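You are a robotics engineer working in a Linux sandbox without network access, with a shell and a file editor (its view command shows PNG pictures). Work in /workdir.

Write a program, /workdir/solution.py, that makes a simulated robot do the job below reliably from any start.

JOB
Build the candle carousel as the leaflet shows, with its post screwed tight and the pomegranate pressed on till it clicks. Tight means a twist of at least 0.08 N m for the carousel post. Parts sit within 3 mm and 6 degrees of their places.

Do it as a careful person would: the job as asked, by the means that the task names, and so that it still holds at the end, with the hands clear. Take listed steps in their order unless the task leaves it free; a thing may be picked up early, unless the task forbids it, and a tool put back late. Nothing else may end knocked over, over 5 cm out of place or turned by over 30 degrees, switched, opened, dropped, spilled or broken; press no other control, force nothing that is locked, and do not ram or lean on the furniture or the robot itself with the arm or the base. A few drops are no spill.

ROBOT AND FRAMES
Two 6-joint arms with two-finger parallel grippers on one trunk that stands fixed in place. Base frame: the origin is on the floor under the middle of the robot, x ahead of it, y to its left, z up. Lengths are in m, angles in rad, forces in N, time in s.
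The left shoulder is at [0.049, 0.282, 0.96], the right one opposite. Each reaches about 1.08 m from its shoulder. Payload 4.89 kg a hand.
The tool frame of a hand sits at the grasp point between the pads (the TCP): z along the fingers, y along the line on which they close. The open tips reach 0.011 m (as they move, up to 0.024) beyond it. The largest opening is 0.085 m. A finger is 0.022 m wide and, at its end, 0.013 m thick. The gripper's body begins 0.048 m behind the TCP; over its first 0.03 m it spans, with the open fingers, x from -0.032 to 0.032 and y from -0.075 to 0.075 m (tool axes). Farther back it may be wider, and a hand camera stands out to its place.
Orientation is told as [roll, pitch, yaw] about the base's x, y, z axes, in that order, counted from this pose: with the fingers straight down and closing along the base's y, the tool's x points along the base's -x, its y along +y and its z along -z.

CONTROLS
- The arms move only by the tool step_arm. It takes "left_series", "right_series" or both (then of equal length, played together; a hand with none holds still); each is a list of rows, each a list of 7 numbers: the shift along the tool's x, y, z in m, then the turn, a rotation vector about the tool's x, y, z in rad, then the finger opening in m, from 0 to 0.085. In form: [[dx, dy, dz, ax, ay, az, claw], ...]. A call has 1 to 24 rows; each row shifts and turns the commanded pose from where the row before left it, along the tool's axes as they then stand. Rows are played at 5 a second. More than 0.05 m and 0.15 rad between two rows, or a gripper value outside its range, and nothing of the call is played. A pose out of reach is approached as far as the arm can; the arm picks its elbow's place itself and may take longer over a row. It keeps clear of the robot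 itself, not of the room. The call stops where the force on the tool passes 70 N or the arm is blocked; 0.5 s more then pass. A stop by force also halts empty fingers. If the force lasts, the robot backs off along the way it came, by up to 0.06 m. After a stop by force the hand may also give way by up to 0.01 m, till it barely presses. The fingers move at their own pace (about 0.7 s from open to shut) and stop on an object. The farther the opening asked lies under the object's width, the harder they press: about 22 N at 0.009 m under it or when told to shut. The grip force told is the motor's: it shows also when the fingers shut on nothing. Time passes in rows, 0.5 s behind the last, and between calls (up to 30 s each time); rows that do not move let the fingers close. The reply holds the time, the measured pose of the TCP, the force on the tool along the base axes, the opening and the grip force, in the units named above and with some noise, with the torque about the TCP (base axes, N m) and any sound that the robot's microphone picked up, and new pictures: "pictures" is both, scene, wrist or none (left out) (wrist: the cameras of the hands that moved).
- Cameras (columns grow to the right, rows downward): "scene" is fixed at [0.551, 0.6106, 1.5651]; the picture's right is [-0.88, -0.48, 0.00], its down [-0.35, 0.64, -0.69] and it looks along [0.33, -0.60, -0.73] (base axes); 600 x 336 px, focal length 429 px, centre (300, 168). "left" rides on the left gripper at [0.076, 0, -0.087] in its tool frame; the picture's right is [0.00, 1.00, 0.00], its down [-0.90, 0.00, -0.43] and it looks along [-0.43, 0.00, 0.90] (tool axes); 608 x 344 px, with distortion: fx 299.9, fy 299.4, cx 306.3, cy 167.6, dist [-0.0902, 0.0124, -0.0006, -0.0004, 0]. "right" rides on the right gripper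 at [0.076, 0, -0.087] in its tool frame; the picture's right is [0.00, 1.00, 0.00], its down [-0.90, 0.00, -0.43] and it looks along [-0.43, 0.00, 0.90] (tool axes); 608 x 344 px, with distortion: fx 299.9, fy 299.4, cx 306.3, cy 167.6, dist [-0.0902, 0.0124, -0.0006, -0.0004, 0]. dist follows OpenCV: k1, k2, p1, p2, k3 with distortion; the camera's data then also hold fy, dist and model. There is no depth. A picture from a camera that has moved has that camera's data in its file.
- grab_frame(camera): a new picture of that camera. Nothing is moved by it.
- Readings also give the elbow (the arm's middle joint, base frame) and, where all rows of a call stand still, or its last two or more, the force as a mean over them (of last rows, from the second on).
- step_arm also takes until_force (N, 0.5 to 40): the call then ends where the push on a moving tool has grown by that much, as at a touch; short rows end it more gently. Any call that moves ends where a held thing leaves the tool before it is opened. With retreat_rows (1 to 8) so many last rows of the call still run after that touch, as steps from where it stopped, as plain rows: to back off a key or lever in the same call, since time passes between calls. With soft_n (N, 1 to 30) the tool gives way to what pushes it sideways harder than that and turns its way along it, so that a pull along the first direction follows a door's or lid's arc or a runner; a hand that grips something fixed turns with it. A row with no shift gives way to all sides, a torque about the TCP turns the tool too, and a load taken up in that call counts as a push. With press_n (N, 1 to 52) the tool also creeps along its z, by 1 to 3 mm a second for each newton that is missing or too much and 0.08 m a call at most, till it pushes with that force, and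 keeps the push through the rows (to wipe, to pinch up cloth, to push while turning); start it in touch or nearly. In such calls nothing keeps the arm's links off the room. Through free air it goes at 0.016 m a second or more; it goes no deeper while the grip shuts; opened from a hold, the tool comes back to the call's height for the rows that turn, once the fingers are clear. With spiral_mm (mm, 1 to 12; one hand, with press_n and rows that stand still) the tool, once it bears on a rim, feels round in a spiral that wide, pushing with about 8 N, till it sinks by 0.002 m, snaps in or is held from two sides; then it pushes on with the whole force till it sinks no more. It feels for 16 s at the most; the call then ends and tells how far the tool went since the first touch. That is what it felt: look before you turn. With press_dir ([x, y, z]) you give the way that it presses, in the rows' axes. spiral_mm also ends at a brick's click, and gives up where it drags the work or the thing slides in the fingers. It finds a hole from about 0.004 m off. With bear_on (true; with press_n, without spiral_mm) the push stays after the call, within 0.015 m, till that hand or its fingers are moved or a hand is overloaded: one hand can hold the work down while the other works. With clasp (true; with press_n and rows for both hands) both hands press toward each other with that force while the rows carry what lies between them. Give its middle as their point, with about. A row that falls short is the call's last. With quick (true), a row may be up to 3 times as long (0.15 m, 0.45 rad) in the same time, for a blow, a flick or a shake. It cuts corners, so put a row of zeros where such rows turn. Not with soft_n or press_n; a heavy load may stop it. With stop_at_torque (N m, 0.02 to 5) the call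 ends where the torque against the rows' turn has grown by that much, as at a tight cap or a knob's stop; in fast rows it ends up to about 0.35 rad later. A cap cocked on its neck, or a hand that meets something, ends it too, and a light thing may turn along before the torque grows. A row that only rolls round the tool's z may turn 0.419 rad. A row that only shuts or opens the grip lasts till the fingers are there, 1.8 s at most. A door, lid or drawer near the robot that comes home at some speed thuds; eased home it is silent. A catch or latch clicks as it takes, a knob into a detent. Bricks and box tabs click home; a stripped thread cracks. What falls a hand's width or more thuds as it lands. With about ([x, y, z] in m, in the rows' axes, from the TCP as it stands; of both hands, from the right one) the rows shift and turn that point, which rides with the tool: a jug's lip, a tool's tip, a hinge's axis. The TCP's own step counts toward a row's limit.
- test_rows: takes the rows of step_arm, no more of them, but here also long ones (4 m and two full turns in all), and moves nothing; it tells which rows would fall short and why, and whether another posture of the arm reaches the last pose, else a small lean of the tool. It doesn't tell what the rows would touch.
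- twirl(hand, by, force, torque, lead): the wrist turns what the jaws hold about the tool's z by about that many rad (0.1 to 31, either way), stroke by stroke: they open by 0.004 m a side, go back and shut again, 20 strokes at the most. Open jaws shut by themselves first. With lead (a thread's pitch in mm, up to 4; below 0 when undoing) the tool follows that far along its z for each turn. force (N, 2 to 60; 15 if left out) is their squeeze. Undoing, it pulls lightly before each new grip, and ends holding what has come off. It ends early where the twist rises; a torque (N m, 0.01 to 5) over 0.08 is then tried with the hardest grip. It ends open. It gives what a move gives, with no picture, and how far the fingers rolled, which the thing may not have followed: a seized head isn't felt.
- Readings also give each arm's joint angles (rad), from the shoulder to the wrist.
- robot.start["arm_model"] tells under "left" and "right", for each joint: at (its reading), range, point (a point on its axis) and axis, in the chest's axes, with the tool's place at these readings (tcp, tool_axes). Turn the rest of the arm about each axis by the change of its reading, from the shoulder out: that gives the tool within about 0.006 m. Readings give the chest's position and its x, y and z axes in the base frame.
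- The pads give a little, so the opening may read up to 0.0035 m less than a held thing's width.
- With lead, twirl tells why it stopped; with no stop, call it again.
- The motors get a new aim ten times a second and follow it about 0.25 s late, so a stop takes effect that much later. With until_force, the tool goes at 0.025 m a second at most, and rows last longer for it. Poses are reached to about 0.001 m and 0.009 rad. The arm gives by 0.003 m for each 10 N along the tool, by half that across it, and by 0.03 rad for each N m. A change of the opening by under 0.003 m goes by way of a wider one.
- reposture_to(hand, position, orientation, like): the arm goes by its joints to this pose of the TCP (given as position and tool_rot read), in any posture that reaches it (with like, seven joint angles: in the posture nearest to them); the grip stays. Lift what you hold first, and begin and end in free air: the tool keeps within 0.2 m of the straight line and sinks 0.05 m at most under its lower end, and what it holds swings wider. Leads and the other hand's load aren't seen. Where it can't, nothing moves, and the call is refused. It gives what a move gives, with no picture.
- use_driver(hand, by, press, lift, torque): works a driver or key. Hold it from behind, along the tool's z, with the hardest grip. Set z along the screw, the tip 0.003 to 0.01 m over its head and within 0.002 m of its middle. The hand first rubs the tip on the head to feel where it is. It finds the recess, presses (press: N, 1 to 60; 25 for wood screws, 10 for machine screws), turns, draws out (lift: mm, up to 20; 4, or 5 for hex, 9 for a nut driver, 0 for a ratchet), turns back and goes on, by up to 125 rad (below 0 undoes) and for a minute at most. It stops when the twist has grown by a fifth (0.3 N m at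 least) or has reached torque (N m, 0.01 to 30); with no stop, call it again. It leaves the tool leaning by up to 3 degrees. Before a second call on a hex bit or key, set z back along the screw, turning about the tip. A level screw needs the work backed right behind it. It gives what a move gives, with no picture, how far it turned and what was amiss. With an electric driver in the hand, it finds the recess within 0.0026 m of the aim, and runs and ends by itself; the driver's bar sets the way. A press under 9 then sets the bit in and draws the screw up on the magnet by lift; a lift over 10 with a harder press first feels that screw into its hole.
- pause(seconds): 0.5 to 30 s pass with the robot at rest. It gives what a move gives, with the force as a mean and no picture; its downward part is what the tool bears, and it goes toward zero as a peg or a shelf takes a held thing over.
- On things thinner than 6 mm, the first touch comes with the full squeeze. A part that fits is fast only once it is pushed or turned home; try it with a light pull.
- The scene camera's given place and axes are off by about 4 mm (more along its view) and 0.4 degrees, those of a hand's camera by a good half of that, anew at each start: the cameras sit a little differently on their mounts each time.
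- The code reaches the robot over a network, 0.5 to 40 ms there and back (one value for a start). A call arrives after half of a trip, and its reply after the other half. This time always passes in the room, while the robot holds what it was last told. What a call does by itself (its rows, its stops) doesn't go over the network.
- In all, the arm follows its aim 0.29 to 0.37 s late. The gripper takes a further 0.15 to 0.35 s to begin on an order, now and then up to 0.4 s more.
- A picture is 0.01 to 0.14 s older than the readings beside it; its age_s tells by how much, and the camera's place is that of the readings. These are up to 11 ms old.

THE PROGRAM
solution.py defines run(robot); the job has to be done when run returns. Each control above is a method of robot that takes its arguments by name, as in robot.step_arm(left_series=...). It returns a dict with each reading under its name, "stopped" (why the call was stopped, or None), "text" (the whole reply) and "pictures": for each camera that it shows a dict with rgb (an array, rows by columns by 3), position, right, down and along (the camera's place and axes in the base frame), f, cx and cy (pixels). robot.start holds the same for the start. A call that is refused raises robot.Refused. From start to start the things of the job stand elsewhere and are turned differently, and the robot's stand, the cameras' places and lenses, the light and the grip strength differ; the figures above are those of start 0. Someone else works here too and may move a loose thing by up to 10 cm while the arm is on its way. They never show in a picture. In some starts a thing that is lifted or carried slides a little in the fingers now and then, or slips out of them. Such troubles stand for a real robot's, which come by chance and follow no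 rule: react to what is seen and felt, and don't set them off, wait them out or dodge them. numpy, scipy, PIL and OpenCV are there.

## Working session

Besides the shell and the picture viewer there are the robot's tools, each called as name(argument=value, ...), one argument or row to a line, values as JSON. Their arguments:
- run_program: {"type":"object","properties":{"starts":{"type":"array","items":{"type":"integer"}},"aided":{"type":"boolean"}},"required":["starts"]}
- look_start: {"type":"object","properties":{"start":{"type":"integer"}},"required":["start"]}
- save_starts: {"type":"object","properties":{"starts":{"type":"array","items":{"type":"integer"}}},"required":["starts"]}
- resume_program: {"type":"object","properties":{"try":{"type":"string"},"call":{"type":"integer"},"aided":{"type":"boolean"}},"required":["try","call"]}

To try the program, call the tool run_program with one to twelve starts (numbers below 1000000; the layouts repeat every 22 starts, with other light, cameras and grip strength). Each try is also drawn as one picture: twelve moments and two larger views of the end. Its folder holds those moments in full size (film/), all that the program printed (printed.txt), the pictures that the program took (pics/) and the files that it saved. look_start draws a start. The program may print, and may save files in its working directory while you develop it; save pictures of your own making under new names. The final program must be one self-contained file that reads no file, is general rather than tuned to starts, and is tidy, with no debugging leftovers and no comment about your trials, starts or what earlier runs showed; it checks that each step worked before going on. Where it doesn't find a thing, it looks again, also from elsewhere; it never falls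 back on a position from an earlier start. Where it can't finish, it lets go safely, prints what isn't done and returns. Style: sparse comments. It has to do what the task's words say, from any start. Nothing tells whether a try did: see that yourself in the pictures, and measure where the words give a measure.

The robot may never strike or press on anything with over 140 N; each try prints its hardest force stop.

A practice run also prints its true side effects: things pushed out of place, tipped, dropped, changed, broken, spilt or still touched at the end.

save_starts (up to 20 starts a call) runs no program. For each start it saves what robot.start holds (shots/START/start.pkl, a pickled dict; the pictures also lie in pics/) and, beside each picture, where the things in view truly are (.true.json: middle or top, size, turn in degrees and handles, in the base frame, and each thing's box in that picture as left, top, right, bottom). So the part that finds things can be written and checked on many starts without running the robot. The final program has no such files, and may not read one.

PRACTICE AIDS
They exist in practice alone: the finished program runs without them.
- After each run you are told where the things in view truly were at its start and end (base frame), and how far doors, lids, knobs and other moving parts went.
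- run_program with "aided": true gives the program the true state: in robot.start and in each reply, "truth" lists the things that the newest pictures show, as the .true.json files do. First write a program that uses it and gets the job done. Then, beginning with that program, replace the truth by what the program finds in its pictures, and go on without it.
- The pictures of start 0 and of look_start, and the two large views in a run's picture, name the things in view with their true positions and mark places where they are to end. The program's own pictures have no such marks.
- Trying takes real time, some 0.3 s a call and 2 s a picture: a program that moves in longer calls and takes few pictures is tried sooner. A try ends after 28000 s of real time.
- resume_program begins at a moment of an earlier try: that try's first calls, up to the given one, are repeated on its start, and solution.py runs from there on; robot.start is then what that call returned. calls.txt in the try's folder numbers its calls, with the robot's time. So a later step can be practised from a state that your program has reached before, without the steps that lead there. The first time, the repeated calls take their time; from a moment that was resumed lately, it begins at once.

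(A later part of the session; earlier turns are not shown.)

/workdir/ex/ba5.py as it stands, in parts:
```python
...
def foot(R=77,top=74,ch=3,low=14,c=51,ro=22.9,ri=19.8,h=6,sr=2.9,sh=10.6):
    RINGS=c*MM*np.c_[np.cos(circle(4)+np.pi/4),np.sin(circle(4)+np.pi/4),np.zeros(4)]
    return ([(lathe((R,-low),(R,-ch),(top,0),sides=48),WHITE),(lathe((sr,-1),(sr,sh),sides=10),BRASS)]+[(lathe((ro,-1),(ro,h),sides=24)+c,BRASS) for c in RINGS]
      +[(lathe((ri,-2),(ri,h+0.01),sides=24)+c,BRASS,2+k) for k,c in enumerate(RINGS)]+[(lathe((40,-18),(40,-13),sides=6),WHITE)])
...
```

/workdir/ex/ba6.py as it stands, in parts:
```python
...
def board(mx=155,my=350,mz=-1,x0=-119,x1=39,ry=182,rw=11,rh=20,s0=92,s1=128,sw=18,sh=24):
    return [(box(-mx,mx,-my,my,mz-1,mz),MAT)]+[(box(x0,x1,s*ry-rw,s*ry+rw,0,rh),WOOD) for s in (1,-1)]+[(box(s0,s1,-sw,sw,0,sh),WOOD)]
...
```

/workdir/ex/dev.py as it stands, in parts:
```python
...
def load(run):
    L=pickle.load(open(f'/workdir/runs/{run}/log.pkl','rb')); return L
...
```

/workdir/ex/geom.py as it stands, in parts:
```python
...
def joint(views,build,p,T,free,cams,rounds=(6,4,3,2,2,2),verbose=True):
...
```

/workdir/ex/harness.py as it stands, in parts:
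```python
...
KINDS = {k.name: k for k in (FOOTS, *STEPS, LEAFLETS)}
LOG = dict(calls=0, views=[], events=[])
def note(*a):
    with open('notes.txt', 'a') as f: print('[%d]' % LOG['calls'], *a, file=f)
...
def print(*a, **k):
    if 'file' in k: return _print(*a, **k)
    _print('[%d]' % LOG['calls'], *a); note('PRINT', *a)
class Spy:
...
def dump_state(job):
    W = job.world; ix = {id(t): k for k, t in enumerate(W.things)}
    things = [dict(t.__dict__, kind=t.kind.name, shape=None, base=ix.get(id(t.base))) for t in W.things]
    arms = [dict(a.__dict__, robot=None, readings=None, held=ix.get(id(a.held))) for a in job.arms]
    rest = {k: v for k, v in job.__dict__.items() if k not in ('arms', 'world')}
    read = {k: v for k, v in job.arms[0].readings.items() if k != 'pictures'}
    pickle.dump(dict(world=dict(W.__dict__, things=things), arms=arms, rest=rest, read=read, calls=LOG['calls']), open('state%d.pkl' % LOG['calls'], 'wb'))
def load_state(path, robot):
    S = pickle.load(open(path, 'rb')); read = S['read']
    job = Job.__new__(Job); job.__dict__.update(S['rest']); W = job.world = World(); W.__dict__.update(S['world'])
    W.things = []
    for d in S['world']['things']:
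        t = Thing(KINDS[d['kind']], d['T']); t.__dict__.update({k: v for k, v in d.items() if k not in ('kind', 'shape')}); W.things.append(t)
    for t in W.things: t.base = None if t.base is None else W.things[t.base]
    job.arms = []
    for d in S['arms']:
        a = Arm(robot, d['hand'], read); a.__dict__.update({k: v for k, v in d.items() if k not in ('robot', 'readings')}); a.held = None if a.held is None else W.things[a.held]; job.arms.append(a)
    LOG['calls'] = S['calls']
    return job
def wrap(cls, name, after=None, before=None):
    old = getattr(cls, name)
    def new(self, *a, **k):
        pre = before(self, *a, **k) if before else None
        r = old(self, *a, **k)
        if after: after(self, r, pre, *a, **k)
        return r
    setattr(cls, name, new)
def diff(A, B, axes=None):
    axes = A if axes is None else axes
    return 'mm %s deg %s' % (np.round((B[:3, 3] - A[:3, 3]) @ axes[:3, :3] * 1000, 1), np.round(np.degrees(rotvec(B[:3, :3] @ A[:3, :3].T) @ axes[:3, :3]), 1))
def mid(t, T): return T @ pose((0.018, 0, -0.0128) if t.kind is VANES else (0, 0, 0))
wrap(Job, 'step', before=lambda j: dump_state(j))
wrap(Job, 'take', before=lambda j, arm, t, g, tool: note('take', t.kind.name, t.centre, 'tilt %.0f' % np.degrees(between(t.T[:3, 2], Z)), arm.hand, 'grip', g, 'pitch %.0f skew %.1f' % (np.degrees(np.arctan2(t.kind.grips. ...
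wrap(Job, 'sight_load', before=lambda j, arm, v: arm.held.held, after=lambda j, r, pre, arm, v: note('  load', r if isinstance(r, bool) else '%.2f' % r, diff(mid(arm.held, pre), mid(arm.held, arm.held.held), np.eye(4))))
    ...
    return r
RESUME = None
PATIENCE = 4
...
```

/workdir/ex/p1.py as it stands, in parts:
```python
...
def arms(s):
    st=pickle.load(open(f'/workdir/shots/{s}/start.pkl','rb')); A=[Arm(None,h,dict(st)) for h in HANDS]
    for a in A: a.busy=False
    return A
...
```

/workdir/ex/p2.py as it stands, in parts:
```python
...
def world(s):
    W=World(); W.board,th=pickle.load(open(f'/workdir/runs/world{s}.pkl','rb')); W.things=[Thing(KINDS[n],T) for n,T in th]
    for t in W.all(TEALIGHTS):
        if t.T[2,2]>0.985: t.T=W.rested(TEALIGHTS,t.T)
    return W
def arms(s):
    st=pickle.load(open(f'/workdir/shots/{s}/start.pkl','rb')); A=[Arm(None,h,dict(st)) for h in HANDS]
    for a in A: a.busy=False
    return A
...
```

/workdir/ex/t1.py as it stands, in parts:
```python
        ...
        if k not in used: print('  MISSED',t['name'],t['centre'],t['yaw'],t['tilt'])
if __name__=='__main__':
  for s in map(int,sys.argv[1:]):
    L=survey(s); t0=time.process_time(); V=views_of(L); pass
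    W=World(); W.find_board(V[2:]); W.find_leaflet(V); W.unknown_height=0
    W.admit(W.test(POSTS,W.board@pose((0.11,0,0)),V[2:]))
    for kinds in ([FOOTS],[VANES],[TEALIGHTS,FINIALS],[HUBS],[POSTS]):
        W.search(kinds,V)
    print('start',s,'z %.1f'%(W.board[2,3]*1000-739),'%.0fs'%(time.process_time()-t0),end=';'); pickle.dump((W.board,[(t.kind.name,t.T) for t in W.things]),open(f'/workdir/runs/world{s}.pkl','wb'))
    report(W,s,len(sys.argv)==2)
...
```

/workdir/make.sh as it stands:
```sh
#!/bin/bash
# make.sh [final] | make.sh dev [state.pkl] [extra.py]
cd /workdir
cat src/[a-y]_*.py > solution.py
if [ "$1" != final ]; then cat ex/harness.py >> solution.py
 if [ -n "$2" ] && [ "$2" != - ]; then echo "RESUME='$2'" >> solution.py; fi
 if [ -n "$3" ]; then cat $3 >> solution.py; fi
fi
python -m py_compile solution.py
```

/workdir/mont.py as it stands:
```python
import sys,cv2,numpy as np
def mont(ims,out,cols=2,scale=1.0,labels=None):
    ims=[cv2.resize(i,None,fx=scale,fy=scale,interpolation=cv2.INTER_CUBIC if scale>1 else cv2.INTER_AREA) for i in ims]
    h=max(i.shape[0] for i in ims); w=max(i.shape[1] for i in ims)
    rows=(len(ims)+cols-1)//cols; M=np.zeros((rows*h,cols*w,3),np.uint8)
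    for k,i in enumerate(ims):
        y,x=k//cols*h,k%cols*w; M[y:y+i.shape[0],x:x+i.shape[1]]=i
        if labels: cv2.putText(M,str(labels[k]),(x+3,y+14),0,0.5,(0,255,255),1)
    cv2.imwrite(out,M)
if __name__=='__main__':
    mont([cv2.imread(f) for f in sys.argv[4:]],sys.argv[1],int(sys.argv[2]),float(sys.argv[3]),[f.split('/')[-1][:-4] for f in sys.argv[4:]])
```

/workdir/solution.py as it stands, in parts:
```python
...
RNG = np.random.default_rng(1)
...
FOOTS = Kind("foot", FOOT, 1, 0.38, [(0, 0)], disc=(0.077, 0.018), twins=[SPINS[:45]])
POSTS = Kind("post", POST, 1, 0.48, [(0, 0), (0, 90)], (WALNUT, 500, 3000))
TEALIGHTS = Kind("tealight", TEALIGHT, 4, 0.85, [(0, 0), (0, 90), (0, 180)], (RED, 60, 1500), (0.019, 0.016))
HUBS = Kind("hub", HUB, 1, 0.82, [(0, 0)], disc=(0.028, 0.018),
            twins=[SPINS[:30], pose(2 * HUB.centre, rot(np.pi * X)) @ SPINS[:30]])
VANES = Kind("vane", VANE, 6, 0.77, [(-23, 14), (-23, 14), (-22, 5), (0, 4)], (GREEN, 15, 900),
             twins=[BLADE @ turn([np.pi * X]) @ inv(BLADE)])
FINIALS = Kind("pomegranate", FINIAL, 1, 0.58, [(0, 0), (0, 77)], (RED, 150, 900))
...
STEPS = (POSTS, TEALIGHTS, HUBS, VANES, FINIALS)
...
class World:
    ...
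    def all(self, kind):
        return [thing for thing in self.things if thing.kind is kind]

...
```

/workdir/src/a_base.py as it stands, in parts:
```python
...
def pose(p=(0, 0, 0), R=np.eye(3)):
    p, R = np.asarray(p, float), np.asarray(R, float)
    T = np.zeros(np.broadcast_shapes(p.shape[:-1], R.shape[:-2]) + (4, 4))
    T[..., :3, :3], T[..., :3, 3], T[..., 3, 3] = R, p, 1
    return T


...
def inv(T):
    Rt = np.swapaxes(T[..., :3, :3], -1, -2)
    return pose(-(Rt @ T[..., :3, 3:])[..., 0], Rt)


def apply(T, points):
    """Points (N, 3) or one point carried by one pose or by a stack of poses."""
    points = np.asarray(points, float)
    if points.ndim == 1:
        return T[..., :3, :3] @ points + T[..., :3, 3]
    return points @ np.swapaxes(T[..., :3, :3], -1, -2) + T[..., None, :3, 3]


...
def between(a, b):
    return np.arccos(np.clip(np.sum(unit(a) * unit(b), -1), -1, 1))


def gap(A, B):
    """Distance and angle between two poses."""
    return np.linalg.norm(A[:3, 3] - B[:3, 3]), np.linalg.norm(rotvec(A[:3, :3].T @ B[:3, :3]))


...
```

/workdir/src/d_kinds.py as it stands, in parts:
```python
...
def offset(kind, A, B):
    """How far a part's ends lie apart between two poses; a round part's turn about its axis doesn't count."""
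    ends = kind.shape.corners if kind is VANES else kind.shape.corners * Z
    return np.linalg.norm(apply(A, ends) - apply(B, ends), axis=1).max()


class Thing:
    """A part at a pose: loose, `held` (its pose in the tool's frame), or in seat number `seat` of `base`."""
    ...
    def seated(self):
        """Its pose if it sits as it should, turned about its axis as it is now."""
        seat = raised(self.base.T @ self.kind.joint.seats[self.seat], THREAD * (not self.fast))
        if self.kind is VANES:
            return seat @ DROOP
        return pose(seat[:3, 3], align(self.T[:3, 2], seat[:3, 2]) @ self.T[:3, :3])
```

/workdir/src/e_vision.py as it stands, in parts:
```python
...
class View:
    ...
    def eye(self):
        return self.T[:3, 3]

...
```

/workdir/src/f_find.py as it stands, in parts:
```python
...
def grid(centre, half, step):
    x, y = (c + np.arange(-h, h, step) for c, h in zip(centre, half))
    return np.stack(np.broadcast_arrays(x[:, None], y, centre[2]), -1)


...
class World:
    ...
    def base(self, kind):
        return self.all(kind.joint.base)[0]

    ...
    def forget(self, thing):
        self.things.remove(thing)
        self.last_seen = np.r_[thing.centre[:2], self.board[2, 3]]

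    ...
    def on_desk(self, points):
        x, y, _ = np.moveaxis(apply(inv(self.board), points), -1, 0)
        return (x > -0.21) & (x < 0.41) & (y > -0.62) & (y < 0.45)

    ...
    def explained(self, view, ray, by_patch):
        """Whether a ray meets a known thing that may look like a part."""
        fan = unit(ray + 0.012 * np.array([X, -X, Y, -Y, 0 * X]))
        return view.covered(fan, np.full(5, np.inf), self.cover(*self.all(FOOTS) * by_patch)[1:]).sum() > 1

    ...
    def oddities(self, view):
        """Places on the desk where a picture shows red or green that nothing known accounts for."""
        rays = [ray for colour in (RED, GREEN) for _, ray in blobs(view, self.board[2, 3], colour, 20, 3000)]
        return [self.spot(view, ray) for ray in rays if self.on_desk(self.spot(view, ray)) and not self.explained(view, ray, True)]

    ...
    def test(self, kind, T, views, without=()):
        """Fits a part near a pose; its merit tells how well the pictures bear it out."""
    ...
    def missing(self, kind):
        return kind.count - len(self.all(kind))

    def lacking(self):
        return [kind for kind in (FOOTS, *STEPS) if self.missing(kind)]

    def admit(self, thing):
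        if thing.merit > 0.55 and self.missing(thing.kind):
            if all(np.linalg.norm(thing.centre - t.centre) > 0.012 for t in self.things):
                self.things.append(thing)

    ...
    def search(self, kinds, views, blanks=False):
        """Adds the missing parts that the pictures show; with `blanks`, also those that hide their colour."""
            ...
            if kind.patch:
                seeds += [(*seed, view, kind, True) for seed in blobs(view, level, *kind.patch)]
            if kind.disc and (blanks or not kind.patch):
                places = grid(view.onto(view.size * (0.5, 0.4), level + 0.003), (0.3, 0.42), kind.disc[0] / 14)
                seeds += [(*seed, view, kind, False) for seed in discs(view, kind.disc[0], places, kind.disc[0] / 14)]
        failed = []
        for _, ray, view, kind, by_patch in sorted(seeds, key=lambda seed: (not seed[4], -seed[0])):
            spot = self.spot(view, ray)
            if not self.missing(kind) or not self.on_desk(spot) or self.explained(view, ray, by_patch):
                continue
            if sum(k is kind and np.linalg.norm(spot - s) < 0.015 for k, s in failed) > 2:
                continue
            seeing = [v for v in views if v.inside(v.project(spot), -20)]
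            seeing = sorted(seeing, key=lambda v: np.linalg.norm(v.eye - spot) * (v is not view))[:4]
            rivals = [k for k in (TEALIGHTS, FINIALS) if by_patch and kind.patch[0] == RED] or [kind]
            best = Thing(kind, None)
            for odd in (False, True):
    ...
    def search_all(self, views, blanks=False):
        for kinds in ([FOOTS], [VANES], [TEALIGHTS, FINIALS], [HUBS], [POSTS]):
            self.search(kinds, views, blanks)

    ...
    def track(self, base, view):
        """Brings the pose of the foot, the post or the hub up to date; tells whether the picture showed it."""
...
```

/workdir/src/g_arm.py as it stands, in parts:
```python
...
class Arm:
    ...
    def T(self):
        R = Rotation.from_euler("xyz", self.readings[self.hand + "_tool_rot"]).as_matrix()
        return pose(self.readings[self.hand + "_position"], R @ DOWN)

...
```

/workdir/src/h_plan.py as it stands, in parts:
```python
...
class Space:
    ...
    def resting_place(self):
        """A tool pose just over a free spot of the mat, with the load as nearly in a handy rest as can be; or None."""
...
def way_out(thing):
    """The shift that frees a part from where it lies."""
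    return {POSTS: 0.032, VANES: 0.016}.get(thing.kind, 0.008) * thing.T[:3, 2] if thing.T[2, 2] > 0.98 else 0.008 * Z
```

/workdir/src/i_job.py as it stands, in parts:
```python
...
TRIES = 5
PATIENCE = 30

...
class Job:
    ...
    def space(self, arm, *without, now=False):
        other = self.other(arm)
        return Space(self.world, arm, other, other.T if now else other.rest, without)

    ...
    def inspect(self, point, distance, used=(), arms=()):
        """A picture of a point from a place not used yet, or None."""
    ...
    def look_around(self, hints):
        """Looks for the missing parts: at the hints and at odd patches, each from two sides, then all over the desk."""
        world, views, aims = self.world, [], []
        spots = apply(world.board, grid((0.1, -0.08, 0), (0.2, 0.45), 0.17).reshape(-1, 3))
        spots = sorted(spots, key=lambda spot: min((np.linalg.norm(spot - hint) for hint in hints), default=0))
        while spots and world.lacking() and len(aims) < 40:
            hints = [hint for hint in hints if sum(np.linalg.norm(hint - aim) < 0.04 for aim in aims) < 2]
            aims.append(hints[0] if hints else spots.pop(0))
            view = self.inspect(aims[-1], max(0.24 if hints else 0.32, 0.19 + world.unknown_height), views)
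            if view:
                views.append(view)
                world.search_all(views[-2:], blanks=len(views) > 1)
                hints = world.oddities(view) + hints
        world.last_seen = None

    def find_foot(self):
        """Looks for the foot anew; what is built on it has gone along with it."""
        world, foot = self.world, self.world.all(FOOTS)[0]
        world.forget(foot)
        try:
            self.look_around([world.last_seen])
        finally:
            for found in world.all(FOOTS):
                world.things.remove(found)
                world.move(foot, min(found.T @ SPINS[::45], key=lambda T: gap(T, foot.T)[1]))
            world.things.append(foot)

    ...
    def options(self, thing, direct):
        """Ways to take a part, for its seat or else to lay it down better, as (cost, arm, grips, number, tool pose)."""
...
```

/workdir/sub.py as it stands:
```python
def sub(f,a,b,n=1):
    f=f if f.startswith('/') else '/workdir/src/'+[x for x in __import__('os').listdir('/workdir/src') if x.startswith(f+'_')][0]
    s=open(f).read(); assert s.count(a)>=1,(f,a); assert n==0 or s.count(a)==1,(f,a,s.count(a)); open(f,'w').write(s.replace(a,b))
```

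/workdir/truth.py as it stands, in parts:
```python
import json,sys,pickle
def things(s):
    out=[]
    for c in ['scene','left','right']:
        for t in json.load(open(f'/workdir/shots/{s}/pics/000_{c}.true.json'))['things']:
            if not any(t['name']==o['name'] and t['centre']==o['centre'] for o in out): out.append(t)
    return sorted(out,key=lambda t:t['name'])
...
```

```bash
                thing.held, home = inv(arm.T) @ pose(shift) @ arm.T @ thing.held, pose(-shift) @ home
                hops, felt = list(HOPS), True
            arm.go(arm.line(raised(arm.aim, joint.depth + 0.004 - height()), 0.004))
        return False

    def verify(self, thing, view):
        """Checks that a part sits in its seat, from other places too if in doubt; if not, it counts as loose."""
        world, views = self.world, [view]
        world.move(thing, thing.seated())
        while not world.sits(thing, views[-1]):
            view = self.inspect(thing.centre, 0.2, views) if len(views) < 3 else None
            if not view:
                if max(world.exposed(thing, view) for view in views) > 0.4:
                    self.unseat(thing, views[-1])
                    raise Trouble(f"a {thing.kind.name} doesn't sit in its place")
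                return
            views.append(view)

    def unseat(self, thing, view):
        for rider in [other for other in self.world.things if other.base is thing]:
            self.unseat(rider, view)
        thing.base = thing.seat = None
        self.world.refit(thing, [view])

    def screw(self, post):
        world, foot = self.world, post.base
        arm = min(self.arms, key=lambda arm: (not arm.busy, np.linalg.norm(arm.base - foot.centre)))
        tools = pose(foot.T[:3, 3] + (0.124 + THREAD) * Z, rot(circle(24)[:, None] * Z) @ DOWN)
        tool = tools[np.abs(arm.joints(tools)[0][:, 5]).argmin()]
        arm.claw = POSTS.grips.opening
        view = self.travel(arm, [backed(tool, HOVER)])
        if not world.track(foot, view) or np.linalg.norm(foot.T[:2, 3] - tool[:2, 3]) > 0.006:
            self.find_foot()
            raise Trouble("the foot isn't seen where it was")
        post.tries += 1
        if post.tries > 3:
            post.tries = 0
            return self.unseat(post, view)
        tool[:2, 3] = foot.T[:2, 3]
        if arm.touches(arm.line(backed(tool, 0.03), 0.005), 4) or arm.settle(tool, 0.0004):
            arm.withdraw()
            raise Trouble("the fingers met something on their way to the post")
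        for _ in range(5):
            stopped = arm.call(arm.robot.twirl, hand=arm.hand, by=12.0, force=15.0, torque=TIGHT, lead=1.0)["stopped"]
            if stopped:
                break
        arm.aim = arm.T
        arm.set_claw(POSTS.grips.opening)
        view = arm.withdraw()
        if "torque asked for" not in (stopped or ""):
            raise Trouble(f"the post isn't tight: {stopped or 'it turns freely'}")
        world.track(foot, view)
        post.fast = True
        self.verify(post, view)

    # ---- the whole

    def undone(self):
        return [kind for kind in STEPS if sum(bool(t.base) and t.fast for t in self.world.all(kind)) < kind.count]

    def review(self):
        """Checks all that is built against pictures from two sides."""
        views, foot = [], self.world.all(FOOTS)[0]
        for point in (foot.centre + 0.14 * Z, foot.centre):
            view = self.inspect(point, 0.3, views)
            if view:
                views.append(view)
                for thing in self.world.built():
                    if self.world.exposed(thing, view) > 0.6:
                        self.verify(thing, view)

    def carry(self, arm):
        thing = arm.held
        if arm.empty():
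            arm.held = None
            self.world.forget(thing)
            raise Trouble(f"a {thing.kind.name} slipped out of the fingers")
        if thing.tries < TRIES and arm.width < arm.grips.width + 0.002:
            self.deliver(arm)
        else:
            self.lay_down(arm)

    def step(self):
        """Does the next thing that is due; tells whether the job is done."""
        world, holding, undone = self.world, [arm for arm in self.arms if arm.held], self.undone()
        if holding:
            self.carry(holding[0])
        elif world.last_seen is not None:
            self.look_around([world.last_seen])
        elif not undone:
            self.review()
            return True
        elif world.missing(FOOTS) or world.missing(undone[0]) == len(world.free_seats(undone[0])) > 0:
            self.look_around([])
            if world.lacking():
                raise Trouble(f"no {world.lacking()[0].name} was found")
        elif world.free_seats(undone[0]):
            self.fetch(undone[0])
        else:
            self.screw(world.all(POSTS)[0])
        return False

    def build(self):
        self.survey()
        troubles = collections.Counter()
        for _ in range(8 * PATIENCE):
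            try:
                if self.step():
                    return
            except Trouble as trouble:
                print(trouble)
                troubles[str(trouble)] += 1
                if sum(troubles.values()) > PATIENCE or troubles[str(trouble)] > PATIENCE / 3:
                    return

    def finish(self):
        """Lays down what the hands still hold and takes them out of the way."""
        for arm in sorted(self.arms, key=lambda arm: not arm.held):
            with contextlib.suppress(Trouble):
                if arm.held:
                    self.lay_down(arm)
            with contextlib.suppress(Trouble):
                if arm.held:
                    arm.feel(-0.4 * Z, 2)
                    arm.let_go(DROP_MARGIN)
            with contextlib.suppress(Trouble):
                if self.world.board is not None:
                    self.park(arm)


def run(robot):
    job = Job(robot)
    try:
        job.build()
    except Trouble as trouble:
        print(trouble)
    job.finish()
    undone = ", ".join(kind.name for kind in job.undone())
    print(f"Not done: {undone}." if undone else "The carousel is built.")
E
python - <<'E'
from sub import sub
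sub('a','import copy\n','import contextlib\nimport copy\n')
sub('g','''    def calibrate(self''','''    def withdraw(self):
        return self.look(self.line(backed(self.aim, HOVER), 0.012))

    def let_go(self, margin):
        """Opens the fingers by a margin and draws them back; gives the picture from there."""
        self.held.held = self.held = None
        self.set_claw(self.grips.width + margin)
        return self.withdraw()

    def calibrate(self''')
sub('h','HOVER = 0.055\n','')
sub('g','LINK_RADIUS = 0.058\n','LINK_RADIUS = 0.058\nHOVER = 0.055\n')
sub('h','def viewpoints(self, point, distance, cover, used=()):','def viewpoints(self, point, distance, used):')
sub('h','''        q, room = self.arm.joints(T)
        cost = np.abs(q''','''        q, room = self.arm.joints(T)
        cover = self.world.cover(self.arm.held)[1:]
        cost = np.abs(q''')
E
cat ex/harness.py > old/harness17.py; python -c "
import sys; sys.path.insert(0,'ex'); import time; t=time.time()
from dev import *
print(time.time()-t)
for k in STEPS: print(k.name,len(k.grips.cost),[len(g.cost) for g in k.spares])"
```

```text
7.832504034042358
post 9 [18]
tealight 9 [22]
hub 7 [22]
vane 56 [66, 108, 12]
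pomegranate 9 [19]
```

```bash
cd /workdir; python - <<'E'
from sub import sub
sub('g','''        self.held.held = self.held = None
''','''        thing, self.held = self.held, None
        thing.held = None
''')
sub('f','''            if not self.missing(kind) or not self.on_desk(spot) or self.explained(view, ray, by_patch):''','''            if not self.missing(kind) or not self.on_desk(spot) or (kind is not FOOTS and self.explained(view, ray, by_patch)):''')
sub('f','([FOOTS], [VANES], [TEALIGHTS, FINIALS], [HUBS], [POSTS])','([FOOTS], [POSTS], [VANES], [TEALIGHTS, FINIALS], [HUBS])')
sub('i','''        world.forget(foot)
        try:''','''        view = self.inspect(foot.centre, 0.4)
        if view and world.track(foot, view):
            return
        world.forget(foot)
        try:''')
sub('i','''grid((0.1, -0.08, 0), (0.2, 0.45), 0.17).reshape(-1, 3))
''','''grid((0.1, -0.08, 0), (0.2, 0.45), 0.17).reshape(-1, 3))
        spots += RNG.normal(0, (0.02, 0.02, 0), spots.shape)
''')
sub('h','''    return {POSTS: 0.032, VANES: 0.016}.get(thing.kind, 0.008) * thing.T[:3, 2] if thing.T[2, 2] > 0.98 else 0.008 * Z''','''    lift = 0.032 if thing.kind is POSTS else thing.kind.joint.depth + 0.003
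    return lift * thing.T[:3, 2] if thing.T[2, 2] > 0.98 else 0.008 * Z''')
h='/workdir/ex/harness.py'
sub(h,"things = [dict(t.__dict__, kind=t.kind.name, shape=None, base=ix.get(id(t.base))) for t in W.things]","things = [dict(t.__dict__, kind=t.kind.name, shape=None, base=ix.get(id(t.base)), tried=collections.Counter()) for t in W.things]")
sub(h,"held=ix.get(id(a.held))) for a","held=ix.get(id(a.held)), grips=a.grips and ALLGRIPS.index(a.grips)) for a")
sub(h,"a.held = None if a.held is None else W.things[a.held]; ","a.held = None if a.held is None else W.things[a.held]; a.grips = None if a.grips is None else ALLGRIPS[a.grips]; ")
sub(h,"LOG = dict(","ALLGRIPS = [g for k in STEPS for g in (k.grips, *k.spares)]\nLOG = dict(")
s=open(h).read()
a=s.index("wrap(Job, 'take'"); b=s.index("RESUME = None")
s=s[:a]+'''wrap(Job, 'take', before=lambda j, arm, t, G, g, tool: note('take', t.kind.name, t.centre, 'tilt %.0f' % np.degrees(between(t.T[:3, 2], Z)), arm.hand, 'set', [t.kind.grips, *t.kind.spares].index(G), 'grip', g, 'pitch %.0f skew %.1f lean %.0f' % (np.degrees(np.arctan2(G.after[g][0, 2], -G.after[g][2, 2])), gap(G.after[g], G.before[g])[1], np.degrees(between(tool[:3, 2], -Z)))))
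wrap(Job, 'sight_load', before=lambda j, arm, v: arm.held.held, after=lambda j, r, pre, arm, v: note('  load', ' '.join('%.2f' % e[4][1] for e in LOG['events'] if e[0] == LOG['calls'] and e[1] == 'sight_load'), diff(mid(arm.held, pre), mid(arm.held, arm.held.held), np.eye(4))))
wrap(World, 'track', before=lambda w, b, v: b.T, after=lambda w, r, pre, b, v: note('  track', b.kind.name, r, '%.2f n %.0f' % LOG['events'][-1][4][1:], diff(pre, b.T, np.eye(4))))
wrap(World, 'sits', after=lambda w, r, pre, t, v: note('  sits', t.kind.name, r, '%.2f n %.0f' % LOG['events'][-1][4][1:], diff(*(T @ pose(t.shape.centre) for T in (LOG['events'][-1][3], LOG['events'][-1][4][0])))))
wrap(Job, 'insert', before=lambda j, arm, *a: (LOG['calls'], arm.held.held), after=lambda j, r, pre, arm, home, seat: note('  insert', arm.held.kind.name, r, 'calls', LOG['calls'] - pre[0], 'end', diff(mid(arm.held, home @ pre[1]), mid(arm.held, arm.T @ pre[1]), seat)))
wrap(Job, 'lay_down', before=lambda j, arm: note('lay_down', arm.held.kind.name))
wrap(Job, 'look_around', before=lambda j, hints: j.world.lacking() and note('look_around', [k.name for k in j.world.lacking()], len(hints)))
wrap(World, 'refit', before=lambda w, t, v: t.T, after=lambda w, r, pre, t, v: note('  refit', t.kind.name, r, 'offset %.1f tilt %.0f' % (1000 * offset(t.kind, pre, t.T), np.degrees(between(t.T[:3, 2], Z)))))
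wrap(World, 'admit', before=lambda w, t: len(w.things), after=lambda w, r, pre, t: len(w.things) > pre and LOG['calls'] > 10 and note('  found', t.kind.name, t.centre, 'tilt %.0f merit %.2f' % (np.degrees(between(t.T[:3, 2], Z)), t.merit)))
_fit = fit
def fit(shape, T, views, cover, doubt, *a):
    r = _fit(shape, T, views, cover, doubt, *a)
    who = sys._getframe(1).f_code.co_name
    if who == 'attempt': who = sys._getframe(2).f_code.co_name
    if who in ('sits', 'sight_load', 'track'):
        LOG['events'].append((LOG['calls'], who, [k.name for k in KINDS.values() if k.shape is shape][0], T, r, [v.T for v in views]))
    return r
RESUME = None
PATIENCE = 12
_run = run
def run(robot):
    global Job
    robot = Spy(robot); t0 = time.process_time()
    job = load_state(RESUME, robot) if RESUME else Job(robot)
    if RESUME: job.survey = lambda: None
    cls, Job = Job, lambda robot: job
    try: _run(robot)
    finally:
        Job = cls
        pickle.dump(LOG['events'], open('events.pkl', 'wb')); dump_state(job)
        print('cpu %.0f s, time %s' % (time.process_time() - t0, job.arms[0].readings['time']))
'''
s=s.replace("t.kind is VANES else (0, 0, 0))","t.kind is VANES else (0, 0, 0))")
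open(h,'w').write(s)
E
sed -i 's/range(8 \* PATIENCE)/range(MOST_STEPS)/; s/^PATIENCE = 30/PATIENCE = 30\nMOST_STEPS = 200/' src/i_job.py
cd ex; python - <<'E'
import re
s=open('t1.py').read()
s=s.replace("; W.unknown_height=0","").replace("""    W.admit(W.test(POSTS,W.board@pose((0.11,0,0)),V[2:]))
    for kinds in ([FOOTS],[VANES],[TEALIGHTS,FINIALS],[HUBS],[POSTS]):
        W.search(kinds,V)
""","    W.search_all(V); print('odd',np.unique(np.round([s[:2] for v in V[2:] for s in W.oddities(v)],2),axis=0).tolist(),end=' ')\n")
open('t1.py','w').write(s)
E
(timeout 550 python t1.py 0 1 2 3 4 5 6 7 8 9 10 > o1.txt 2>&1 &  timeout 550 python t1.py 11 12 13 14 15 16 17 18 19 20 21 > o2.txt 2>&1; wait); cat o1.txt o2.txt | cut -c1-200
```

```text
odd [] start 0 z -0.3 29s;odd [] start 1 z -0.1 33s;  vane        [0.922 0.215 0.745] err [ 0.766  0.536 -0.157] tilt 28/29 yaw -2/-2.0 merit 0.65
odd [[0.95, 0.33], [0.95, 0.34], [0.96, 0.3], [0.96, 0.31], [0.96, 0.32]] start 2 z 0.2 38s;  MISSED melon vane [0.954, 0.353, 0.744] -41.0 32
odd [] start 3 z -0.0 31s;odd [] start 4 z -0.2 32s;  vane        [0.917 0.136 0.748] err [ 0.366 -0.207  0.602] tilt 22/22 yaw 23/23.0 merit 0.69
  hub         [ 0.862 -0.005  0.748] err [ 0.104  0.214 -0.152] tilt 0/0 yaw 76/16.0 merit 0.65
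odd [] start 5 z 0.1 28s;odd [] start 6 z 0.1 31s;odd [] start 7 z -0.4 31s;odd [] start 8 z -0.1 32s;odd [] start 9 z 0.0 29s;odd [] start 10 z -0.1 34s;odd [] start 11 z -0.1 27s;odd [[0.88, -0.43],
odd [] start 13 z -0.0 31s;odd [] start 14 z -0.0 32s;odd [] start 15 z -0.1 28s;odd [] start 16 z -0.1 31s;odd [] start 17 z -0.3 33s;odd [] start 18 z -0.1 31s;odd [] start 19 z -0.2 28s;odd [] star
```

```bash
cd /workdir/ex; cat o1.txt o2.txt | sed 's/odd \[\] start [0-9]* z [-0-9.]* [0-9]*s;//g' | cut -c1-260; cat > p2.py <<'E'
from dev import *
def world(s):
    W=World(); W.board,th=pickle.load(open(f'/workdir/runs/world{s}.pkl','rb')); W.things=[Thing(KINDS[n],T) for n,T in th]
    return W
class R: pass
def job(s):
    r=R(); r.start=pickle.load(open(f'/workdir/shots/{s}/start.pkl','rb')); J=Job(r); J.world=world(s)
    for a in J.arms: a.busy=False
    return J
def seat(W,kinds):
    for kind in kinds:
        for k,t in enumerate(W.all(kind)): t.base=W.base(kind); t.seat=k; t.fast=True; t.T=t.seated()
def desc(t,o):
    c,arm,G,k,tool=o; s=[t.kind.grips,*t.kind.spares].index(G)
    return '%s set%d k%d cost %.1f lean %.0f'%(arm.hand[0],s,k,c,np.degrees(between(tool[:3,2],-Z)))
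def shift(J,t):
    o=J.options(t,False)
    if not o: return 'NO SPARE'
    c,arm,G,k,tool=o[0]; T=t.T
    arm.held,arm.grips,t.held=t,G,inv(tool)@t.T
    t0=time.process_time(); r=J.space(arm).resting_place(); txt=desc(t,o[0])+' (%d) '%len(o)
    if r is None: txt+='NO REST'
    else:
        P=r@t.held; txt+='-> %s up %s low %.0f lean %.0f %.1fs'%(P[:2,3].round(2),P[2,:3].round(2),1000*(apply(P,t.shape.corners)[:,2].min()-J.world.board[2,3]),np.degrees(between(r[:3,2],-Z)),time.process_time()-t0)
    arm.held=t.held=None; return txt
if __name__=='__main__':
  for s in map(int,sys.argv[1:]):
    J=job(s); W=J.world; t0=time.process_time(); print('L',s,end=': ')
    for kind in STEPS:
        for t in W.all(kind):
            o=J.options(t,True)
            if not o or o[0][0]>3: print('\n  ',kind.name,t.centre,t.T[2,:3].round(2),desc(t,o[0]) if o else 'NONE','|',shift(J,t),end='')
        seat(W,[kind])
    print(' %.0fs'%(time.process_time()-t0))
E
(timeout 550 python p2.py 0 1 2 3 4 5 6 7 8 9 10 > o1.txt 2>&1 &  timeout 550 python p2.py 11 12 13 14 15 16 17 18 19 20 21 > o2.txt 2>&1; wait); cat o1.txt o2.txt | sed 's/  */ /g' | grep -v '^L [0-9]*: [0-9]*s$'
```

```text
  vane        [0.922 0.215 0.745] err [ 0.766  0.536 -0.157] tilt 28/29 yaw -2/-2.0 merit 0.65
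odd [[0.95, 0.33], [0.95, 0.34], [0.96, 0.3], [0.96, 0.31], [0.96, 0.32]] start 2 z 0.2 38s;  MISSED melon vane [0.954, 0.353, 0.744] -41.0 32
  vane        [0.917 0.136 0.748] err [ 0.366 -0.207  0.602] tilt 22/22 yaw 23/23.0 merit 0.69
  hub         [ 0.862 -0.005  0.748] err [ 0.104  0.214 -0.152] tilt 0/0 yaw 76/16.0 merit 0.65
odd [[0.88, -0.43], [0.88, -0.42], [0.88, -0.41], [0.9, -0.42], [0.9, -0.41], [0.9, -0.4]] start 12 z -0.2 44s;  MISSED melon vane [0.875, -0.433, 0.743] 16.0 8
L 0: 
 vane [0.708 0.122 0.748] [-0.23 -0.4 0.89] r set0 k39 cost 4.1 lean 17 | r set3 k8 cost 0.5 lean 24 (50) -> [ 0.83 -0.23] up [-0.09 -0.37 0.92] low 8 lean 24 1.1s 19s
L 2: 
 vane [ 0.679 -0.184 0.749] [-0.22 -0.39 0.89] r set0 k39 cost 5.3 lean 17 | r set3 k3 cost 0.7 lean 15 (27) -> [ 0.84 -0.21] up [-0.09 -0.37 0.92] low 8 lean 9 0.2s 26s
L 7: 
 vane [0.611 0.255 0.747] [ 0.29 -0.9 -0.32] NONE | l set2 k55 cost 1.7 lean 47 (52) -> [0.68 0.34] up [-0.37 -0.59 0.72] low 37 lean 65 0.7s 24s
L 9: 
 vane [ 0.684 -0.105 0.748] [-0.22 -0.38 0.9 ] l set0 k39 cost 3.7 lean 17 | r set3 k6 cost 1.0 lean 14 (48) -> [ 0.7 -0.31] up [-0.09 -0.37 0.92] low 8 lean 9 1.0s
 vane [ 0.848 -0.32 0.749] [ 0.19 -0.98 0.01] NONE | r set2 k53 cost 2.8 lean 25 (11) -> [ 0.72 -0.22] up [-0.22 -0.73 0.65] low 34 lean 65 0.6s 27s
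L 10: 
 vane [ 0.808 -0.113 0.749] [-0.24 -0.39 0.89] l set0 k39 cost 4.3 lean 17 | r set3 k6 cost 0.7 lean 15 (42) -> [ 0.78 -0.28] up [-0.09 -0.37 0.92] low 8 lean 9 0.7s 19s
L 11: 
 vane [0.856 0.22 0.748] [-0.21 -0.39 0.9 ] l set0 k38 cost 4.0 lean 12 | l set3 k6 cost 0.9 lean 14 (28) -> [0.75 0.24] up [-0.09 -0.37 0.92] low 8 lean 9 0.7s 17s
L 12: 
 vane [ 0.849 -0.249 0.749] [-0.23 -0.4 0.89] r set0 k39 cost 4.8 lean 17 | r set3 k1 cost 0.3 lean 14 (31) -> [ 0.81 -0.41] up [-0.09 -0.37 0.92] low 8 lean 9 0.7s
 vane [0.813 0.081 0.749] [-0.24 -0.4 0.88] r set0 k47 cost 5.3 lean 10 | l set3 k3 cost 2.5 lean 17 (37) -> [0.71 0.24] up [-0.09 -0.37 0.92] low 8 lean 9 0.6s
 pomegranate [ 0.847 -0.052 0.765] [ 0. -0. 1.] r set0 k2 cost 4.2 lean 30 | l set0 k1 cost 2.9 lean 45 (20) -> [0.7 0.19] up [-0. 0. 1.] low 8 lean 45 0.7s 35s
L 18: 
 vane [0.971 0.357 0.743] [-0.11 -0.6 0.79] NONE | l set3 k8 cost 0.0 lean 10 (2) -> [0.87 0.34] up [-0.09 -0.37 0.92] low 8 lean 24 1.2s 25s
L 21: 
 pomegranate [ 0.794 -0.02 0.765] [0. 0. 1.] l set0 k2 cost 3.2 lean 30 | l set0 k2 cost 1.3 lean 30 (18) -> [0.62 0.18] up [-0. -0. 1.] low 8 lean 30 1.2s 31s
```

```bash
cd /workdir; ./make.sh dev; cat > ex/n.sh <<'E'
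#!/bin/bash
# n.sh run [pattern] : compact notes
grep -h -E "${2:-.}" /workdir/runs/$1/notes.txt | sed 's/  */ /g; s/\[ /[/g; s/-0\. /0 /g; s/-0\.\]/0]/g' | cut -c1-${3:-120}
E
chmod +x ex/n.sh
```

```text
(no output)
```

run_program(
  starts=[0,2,7,9,18,21],
)

```text
start 0: the program ran to its end; ended at 885 s after 346 calls; force stops 0; side effects: none; picture: runs/018_start0/film.png
truly, at the start (base frame, m): red tealight middle [0.936, 0.156, 0.751], turned 103.0 degrees; red tealight middle [0.881, 0.261, 0.751], turned 13.0 degrees; red tealight middle [0.883, -0.153, 0.751], turned 9.0 degrees; red tealight middle [0.843, -0.327, 0.751], turned 16.0 degrees; slotted wooden hub middle [0.908, 0.068, 0.748], turned 21.0 degrees; melon vane middle [0.708, 0.122, 0.748], turned -76.0 degrees; melon vane middle [0.748, 0.231, 0.748], turned -46.0 degrees; melon vane middle [1.035, 0.288, 0.739], turned 114.0 degrees; melon vane middle [0.967, -0.292, 0.743], turned 172.0 degrees; melon vane middle [0.743, -0.346, 0.748], turned 21.0 degrees; melon vane middle [0.965, -0.212, 0.743], turned 169.0 degrees; carousel post middle [0.945, -0.02, 0.817], turned 0.0 degrees; pomegranate finial middle [0.801, 0.099, 0.765], turned -85.0 degrees
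truly, at the end (base frame, m): red tealight middle [0.815, 0.016, 0.769], turned 5.0 degrees; red tealight middle [0.744, 0.016, 0.769], turned 11.0 degrees; red tealight middle [0.744, -0.056, 0.769], turned -27.0 degrees; red tealight middle [0.815, -0.056, 0.769], turned 110.0 degrees; slotted wooden hub middle [0.78, -0.02, 0.892], turned 22.0 degrees; melon vane middle [0.739, 0.012, 0.903], turned 142.0 degrees; melon vane middle [0.772, -0.071, 0.901], turned -98.0 degrees; melon vane middle [1.035, 0.288, 0.739], turned 114.0 degrees; melon vane middle [0.744, -0.313, 0.748], turned 179.0 degrees; melon vane middle [0.82, -0.052, 0.903], turned -38.0 degrees; melon vane middle [0.732, -0.039, 0.901], turned -158.0 degrees; carousel post middle [0.78, -0.02, 0.835], turned -4.0 degrees; pomegranate finial middle [0.801, 0.099, 0.765], turned -85.0 degrees
[194] the hub isn't seen where it was
[201] the hub isn't seen where it was
[280] the vane didn't go in
[322] the hub isn't seen where it was
[326] the hub isn't seen where it was
[341] the hub isn't seen where it was
[346] Not done: vane, pomegranate.
[346] cpu 107 s, time 884.5

start 2: the program ran to its end; ended at 887 s after 348 calls; force stops 0; side effects: carousel vane0 on the floor; picture: runs/018_start2/film.png
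truly, at the start (base frame, m): red tealight middle [0.881, 0.095, 0.751], turned -161.0 degrees; red tealight middle [0.761, -0.085, 0.751], turned 165.0 degrees; red tealight middle [0.919, -0.161, 0.751], turned 174.0 degrees; red tealight middle [0.807, -0.301, 0.751], turned 175.0 degrees; slotted wooden hub middle [0.774, 0.347, 0.748], turned -52.0 degrees; melon vane middle [0.612, 0.17, 0.741], turned 65.0 degrees; melon vane middle [0.954, 0.353, 0.744], turned -41.0 degrees; melon vane middle [0.732, 0.158, 0.748], turned 11.0 degrees; melon vane middle [0.729, -0.277, 0.748], turned 92.0 degrees; melon vane middle [0.679, -0.184, 0.748], turned -29.0 degrees; melon vane middle [0.894, -0.068, 0.748], turned 163.0 degrees; carousel post middle [0.895, 0.03, 0.817], turned 0.0 degrees; pomegranate finial middle [0.648, -0.076, 0.765], turned 73.0 degrees; marble carousel foot middle [0.73, 0.03, 0.753], turned -90.0 degrees; carousel board middle [0.785, 0.03, 0.746], turned -90.0 degrees
truly, at the end (base frame, m): red tealight middle [0.767, 0.066, 0.769], turned -53.0 degrees; red tealight middle [0.695, 0.067, 0.769], turned -158.0 degrees; red tealight middle [0.694, -0.005, 0.769], turned 159.0 degrees; red tealight middle [0.767, -0.006, 0.769], turned 174.0 degrees; slotted wooden hub middle [0.73, 0.03, 0.891], turned -75.0 degrees; melon vane middle [0.71, -0.144, 0.013], turned -168.0 degrees; melon vane middle [0.696, 0.292, 0.748], turned -176.0 degrees; melon vane middle [0.681, 0.044, 0.903], turned 165.0 degrees; melon vane middle [0.767, 0.066, 0.903], turned 45.0 degrees; melon vane middle [0.694, -0.006, 0.903], turned -135.0 degrees; melon vane middle [0.743, -0.02, 0.903], turned -75.0 degrees; carousel post middle [0.731, 0.03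, 0.835], turned 3.0 degrees; pomegranate finial middle [0.648, -0.076, 0.765], turned 73.0 degrees
[127] the tealight didn't go in
[127] a tealight slipped out of the fingers
[241] the left hand didn't get there: stopped in row 1 (left hand): the held thing left the tool; the commanded pose is now the measured one
[241] a vane slipped out of the fingers
[326] the hub isn't seen where it was
[328] the hub isn't seen where it was
[330] the hub isn't seen where it was
[332] the hub isn't seen where it was
[343] the hub isn't seen where it was
[348] Not done: vane, pomegranate.
[348] cpu 127 s, time 887.4

start 7: the program ran to its end; ended at 738 s after 246 calls; force stops 0; side effects: none; picture: runs/018_start7/film.png
truly, at the start (base frame, m): red tealight middle [0.903, 0.334, 0.751], turned 79.0 degrees; red tealight middle [0.714, 0.152, 0.751], turned 143.0 degrees; red tealight middle [0.771, -0.093, 0.751], turned 84.0 degrees; red tealight middle [1.007, -0.232, 0.742], turned -99.0 degrees; slotted wooden hub middle [0.863, 0.09, 0.748], turned -155.0 degrees; melon vane middle [0.818, 0.337, 0.748], turned -176.0 degrees; melon vane middle [0.611, 0.255, 0.747], turned 97.0 degrees; melon vane middle [0.866, 0.238, 0.748], turned -132.0 degrees; melon vane middle [0.657, -0.22, 0.743], turned -6.0 degrees; melon vane middle [0.906, -0.071, 0.748], turned -153.0 degrees; melon vane middle [0.81, -0.186, 0.759], turned -90.0 degrees; carousel post middle [0.895, 0.03, 0.817], turned 0.0 degrees; pomegranate finial middle [0.851, -0.307, 0.765], turned -114.0 degrees; marble carousel foot middle [0.73, 0.03, 0.753], turned -90.0 degrees; carousel board middle [0.785, 0.03, 0.746], turned -90.0 degrees
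truly, at the end (base frame, m): red tealight middle [0.693, -0.005, 0.769], turned 71.0 degrees; red tealight middle [0.766, 0.066, 0.769], turned 178.0 degrees; red tealight middle [0.693, 0.066, 0.769], turned 133.0 degrees; red tealight middle [0.765, -0.005, 0.769], turned -47.0 degrees; slotted wooden hub middle [0.73, 0.031, 0.891], turned -151.0 degrees; melon vane middle [0.818, 0.337, 0.748], turned -176.0 degrees; melon vane middle [0.611, 0.255, 0.747], turned 97.0 degrees; melon vane middle [0.693, 0.287, 0.748], turned 178.0 degrees; melon vane middle [0.729, -0.02, 0.903], turned -91.0 degrees; melon vane middle [0.684, 0.006, 0.903], turned -151.0 degrees; melon vane middle [0.731, 0.082, 0.903], turned 89.0 degrees; carousel post middle [0.73, 0.031, 0.835], turned 3.0 degrees; pomegranate finial middle [0.851, -0.307, 0.765], turned -114.0 degrees
[121] the right hand didn't get there: it fell short
[222] the hub isn't seen where it was
[224] the hub isn't seen where it was
[226] the hub isn't seen where it was
[228] the hub isn't seen where it was
[241] the hub isn't seen where it was
[246] Not done: vane, pomegranate.
[246] cpu 119 s, time 737.5

start 9: the program ran to its end; ended at 710 s after 245 calls; force stops 0; side effects: none; picture: runs/018_start9/film.png
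truly, at the start (base frame, m): red tealight middle [0.824, 0.259, 0.751], turned -14.0 degrees; red tealight middle [0.986, 0.298, 0.742], turned 67.0 degrees; red tealight middle [0.69, -0.206, 0.751], turned -22.0 degrees; red tealight middle [0.852, -0.104, 0.751], turned -124.0 degrees; slotted wooden hub middle [0.913, 0.36, 0.748], turned -174.0 degrees; melon vane middle [0.646, 0.26, 0.745], turned 142.0 degrees; melon vane middle [0.921, 0.2, 0.748], turned 86.0 degrees; melon vane middle [0.801, 0.37, 0.746], turned 27.0 degrees; melon vane middle [0.684, -0.105, 0.748], turned 136.0 degrees; melon vane middle [0.848, -0.32, 0.749], turned -175.0 degrees; melon vane middle [0.825, -0.2, 0.754], turned 77.0 degrees; carousel post middle [0.895, 0.03, 0.817], turned 0.0 degrees; pomegranate finial middle [0.769, 0.162, 0.765], turned -138.0 degrees; marble carousel foot middle [0.73, 0.03, 0.753], turned -90.0 degrees; carousel board middle [0.785, 0.03, 0.746], turned -90.0 degrees
truly, at the end (base frame, m): red tealight middle [0.767, 0.066, 0.769], turned -62.0 degrees; red tealight middle [0.694, 0.066, 0.769], turned 66.0 degrees; red tealight middle [0.765, -0.005, 0.769], turned -71.0 degrees; red tealight middle [0.693, -0.005, 0.769], turned -124.0 degrees; slotted wooden hub middle [0.729, 0.03, 0.891], turned 138.0 degrees; melon vane middle [0.719, -0.02, 0.903], turned -101.0 degrees; melon vane middle [0.778, 0.045, 0.903], turned 18.0 degrees; melon vane middle [0.801, 0.37, 0.746], turned 27.0 degrees; melon vane middle [0.691, 0.065, 0.903], turned 138.0 degrees; melon vane middle [0.848, -0.32, 0.749], turned -175.0 degrees; melon vane middle [0.696, -0.264, 0.748], turned 180.0 degrees; carousel post middle [0.73, 0.03, 0.835], turned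 19.0 degrees; pomegranate finial middle [0.769, 0.162, 0.765], turned -138.0 degrees
[182] the hub isn't seen where it was
[221] the hub isn't seen where it was
[224] the hub isn't seen where it was
[226] the hub isn't seen where it was
[240] the hub isn't seen where it was
[245] Not done: vane, pomegranate.
[245] cpu 115 s, time 710.1

start 18: the program ran to its end; ended at 808 s after 281 calls; force stops 0; side effects: none; picture: runs/018_start18/film.png
truly, at the start (base frame, m): red tealight middle [0.777, 0.165, 0.751], turned -52.0 degrees; red tealight middle [0.874, -0.045, 0.751], turned 81.0 degrees; red tealight middle [0.698, -0.089, 0.751], turned 72.0 degrees; red tealight middle [0.709, -0.264, 0.751], turned 34.0 degrees; slotted wooden hub middle [0.892, 0.102, 0.748], turned -15.0 degrees; melon vane middle [0.745, 0.343, 0.748], turned -156.0 degrees; melon vane middle [0.652, 0.162, 0.748], turned -100.0 degrees; melon vane middle [0.971, 0.357, 0.741], turned -130.0 degrees; melon vane middle [0.648, -0.177, 0.749], turned -4.0 degrees; melon vane middle [0.991, -0.239, 0.739], turned 123.0 degrees; melon vane middle [0.861, -0.168, 0.748], turned 51.0 degrees; carousel post middle [0.895, 0.03, 0.817], turned 0.0 degrees; pomegranate finial middle [0.83, -0.268, 0.765], turned -48.0 degrees; marble carousel foot middle [0.73, 0.03, 0.753], turned -90.0 degrees; carousel board middle [0.785, 0.03, 0.746], turned -90.0 degrees
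truly, at the end (base frame, m): red tealight middle [0.764, -0.007, 0.769], turned 26.0 degrees; red tealight middle [0.694, 0.068, 0.769], turned 140.0 degrees; red tealight middle [0.766, 0.065, 0.769], turned 111.0 degrees; red tealight middle [0.692, -0.005, 0.769], turned 76.0 degrees; slotted wooden hub middle [0.728, 0.03, 0.891], turned 21.0 degrees; melon vane middle [0.68, 0.013, 0.903], turned -160.0 degrees; melon vane middle [0.689, 0.063, 0.903], turned 141.0 degrees; melon vane middle [0.693, 0.289, 0.748], turned 179.0 degrees; melon vane middle [0.768, -0.003, 0.903], turned -40.0 degrees; melon vane middle [0.737, 0.081, 0.903], turned 80.0 degrees; melon vane middle [0.72, -0.021, 0.903], turned -99.0 degrees; carousel post middle [0.729, 0.03, 0.835], turned 0.0 degrees; pomegranate finial middle [0.83, -0.268, 0.765], turned -48.0 degrees
[182] the hub isn't seen where it was
[269] the hub isn't seen where it was
[271] the hub isn't seen where it was
[273] the hub isn't seen where it was
[275] the hub isn't seen where it was
[281] Not done: vane, pomegranate.
[281] cpu 124 s, time 808.3

start 21: the program ran to its end; ended at 606 s after 203 calls; force stops 0; side effects: none; picture: runs/018_start21/film.png
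truly, at the start (base frame, m): red tealight middle [0.562, 0.262, 0.748], turned -12.0 degrees; red tealight middle [0.549, -0.078, 0.751], turned 125.0 degrees; red tealight middle [0.918, -0.101, 0.751], turned 128.0 degrees; red tealight middle [0.858, -0.058, 0.751], turned -152.0 degrees; slotted wooden hub middle [0.695, 0.315, 0.739], turned -131.0 degrees; melon vane middle [0.47, 0.119, 0.748], turned -82.0 degrees; melon vane middle [0.565, 0.065, 0.759], turned 135.0 degrees; melon vane middle [0.611, 0.111, 0.759], turned 135.0 degrees; melon vane middle [0.977, -0.25, 0.748], turned -133.0 degrees; melon vane middle [0.85, -0.309, 0.748], turned -12.0 degrees; melon vane middle [0.916, -0.196, 0.759], turned -45.0 degrees; carousel post middle [0.824, 0.018, 0.817], turned 45.0 degrees; pomegranate finial middle [0.794, -0.021, 0.765], turned -178.0 degrees; marble carousel foot middle [0.707, -0.099, 0.753], turned -45.0 degrees; carousel board middle [0.746, -0.06, 0.746], turned -45.0 degrees
truly, at the end (base frame, m): red tealight middle [0.759, -0.101, 0.769], turned 83.0 degrees; red tealight middle [0.706, -0.151, 0.769], turned 125.0 degrees; red tealight middle [0.708, -0.049, 0.769], turned 72.0 degrees; red tealight middle [0.657, -0.099, 0.769], turned -174.0 degrees; slotted wooden hub middle [0.707, -0.099, 0.891], turned -163.0 degrees; melon vane middle [0.47, 0.119, 0.748], turned -82.0 degrees; melon vane middle [0.67, -0.064, 0.903], turned 137.0 degrees; melon vane middle [0.757, -0.084, 0.903], turned 17.0 degrees; melon vane middle [0.977, -0.25, 0.748], turned -133.0 degrees; melon vane middle [0.887, -0.332, 0.748], turned -179.0 degrees; melon vane middle [0.695, -0.149, 0.903], turned -103.0 degrees; carousel post middle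 [0.707, -0.1, 0.835], turned 43.0 degrees; pomegranate finial middle [0.794, -0.021, 0.765], turned -178.0 degrees
[181] the hub isn't seen where it was
[183] the hub isn't seen where it was
[194] the hub isn't seen where it was
[196] the hub isn't seen where it was
[198] the hub isn't seen where it was
[203] Not done: vane, pomegranate.
[203] cpu 98 s, time 605.9
```

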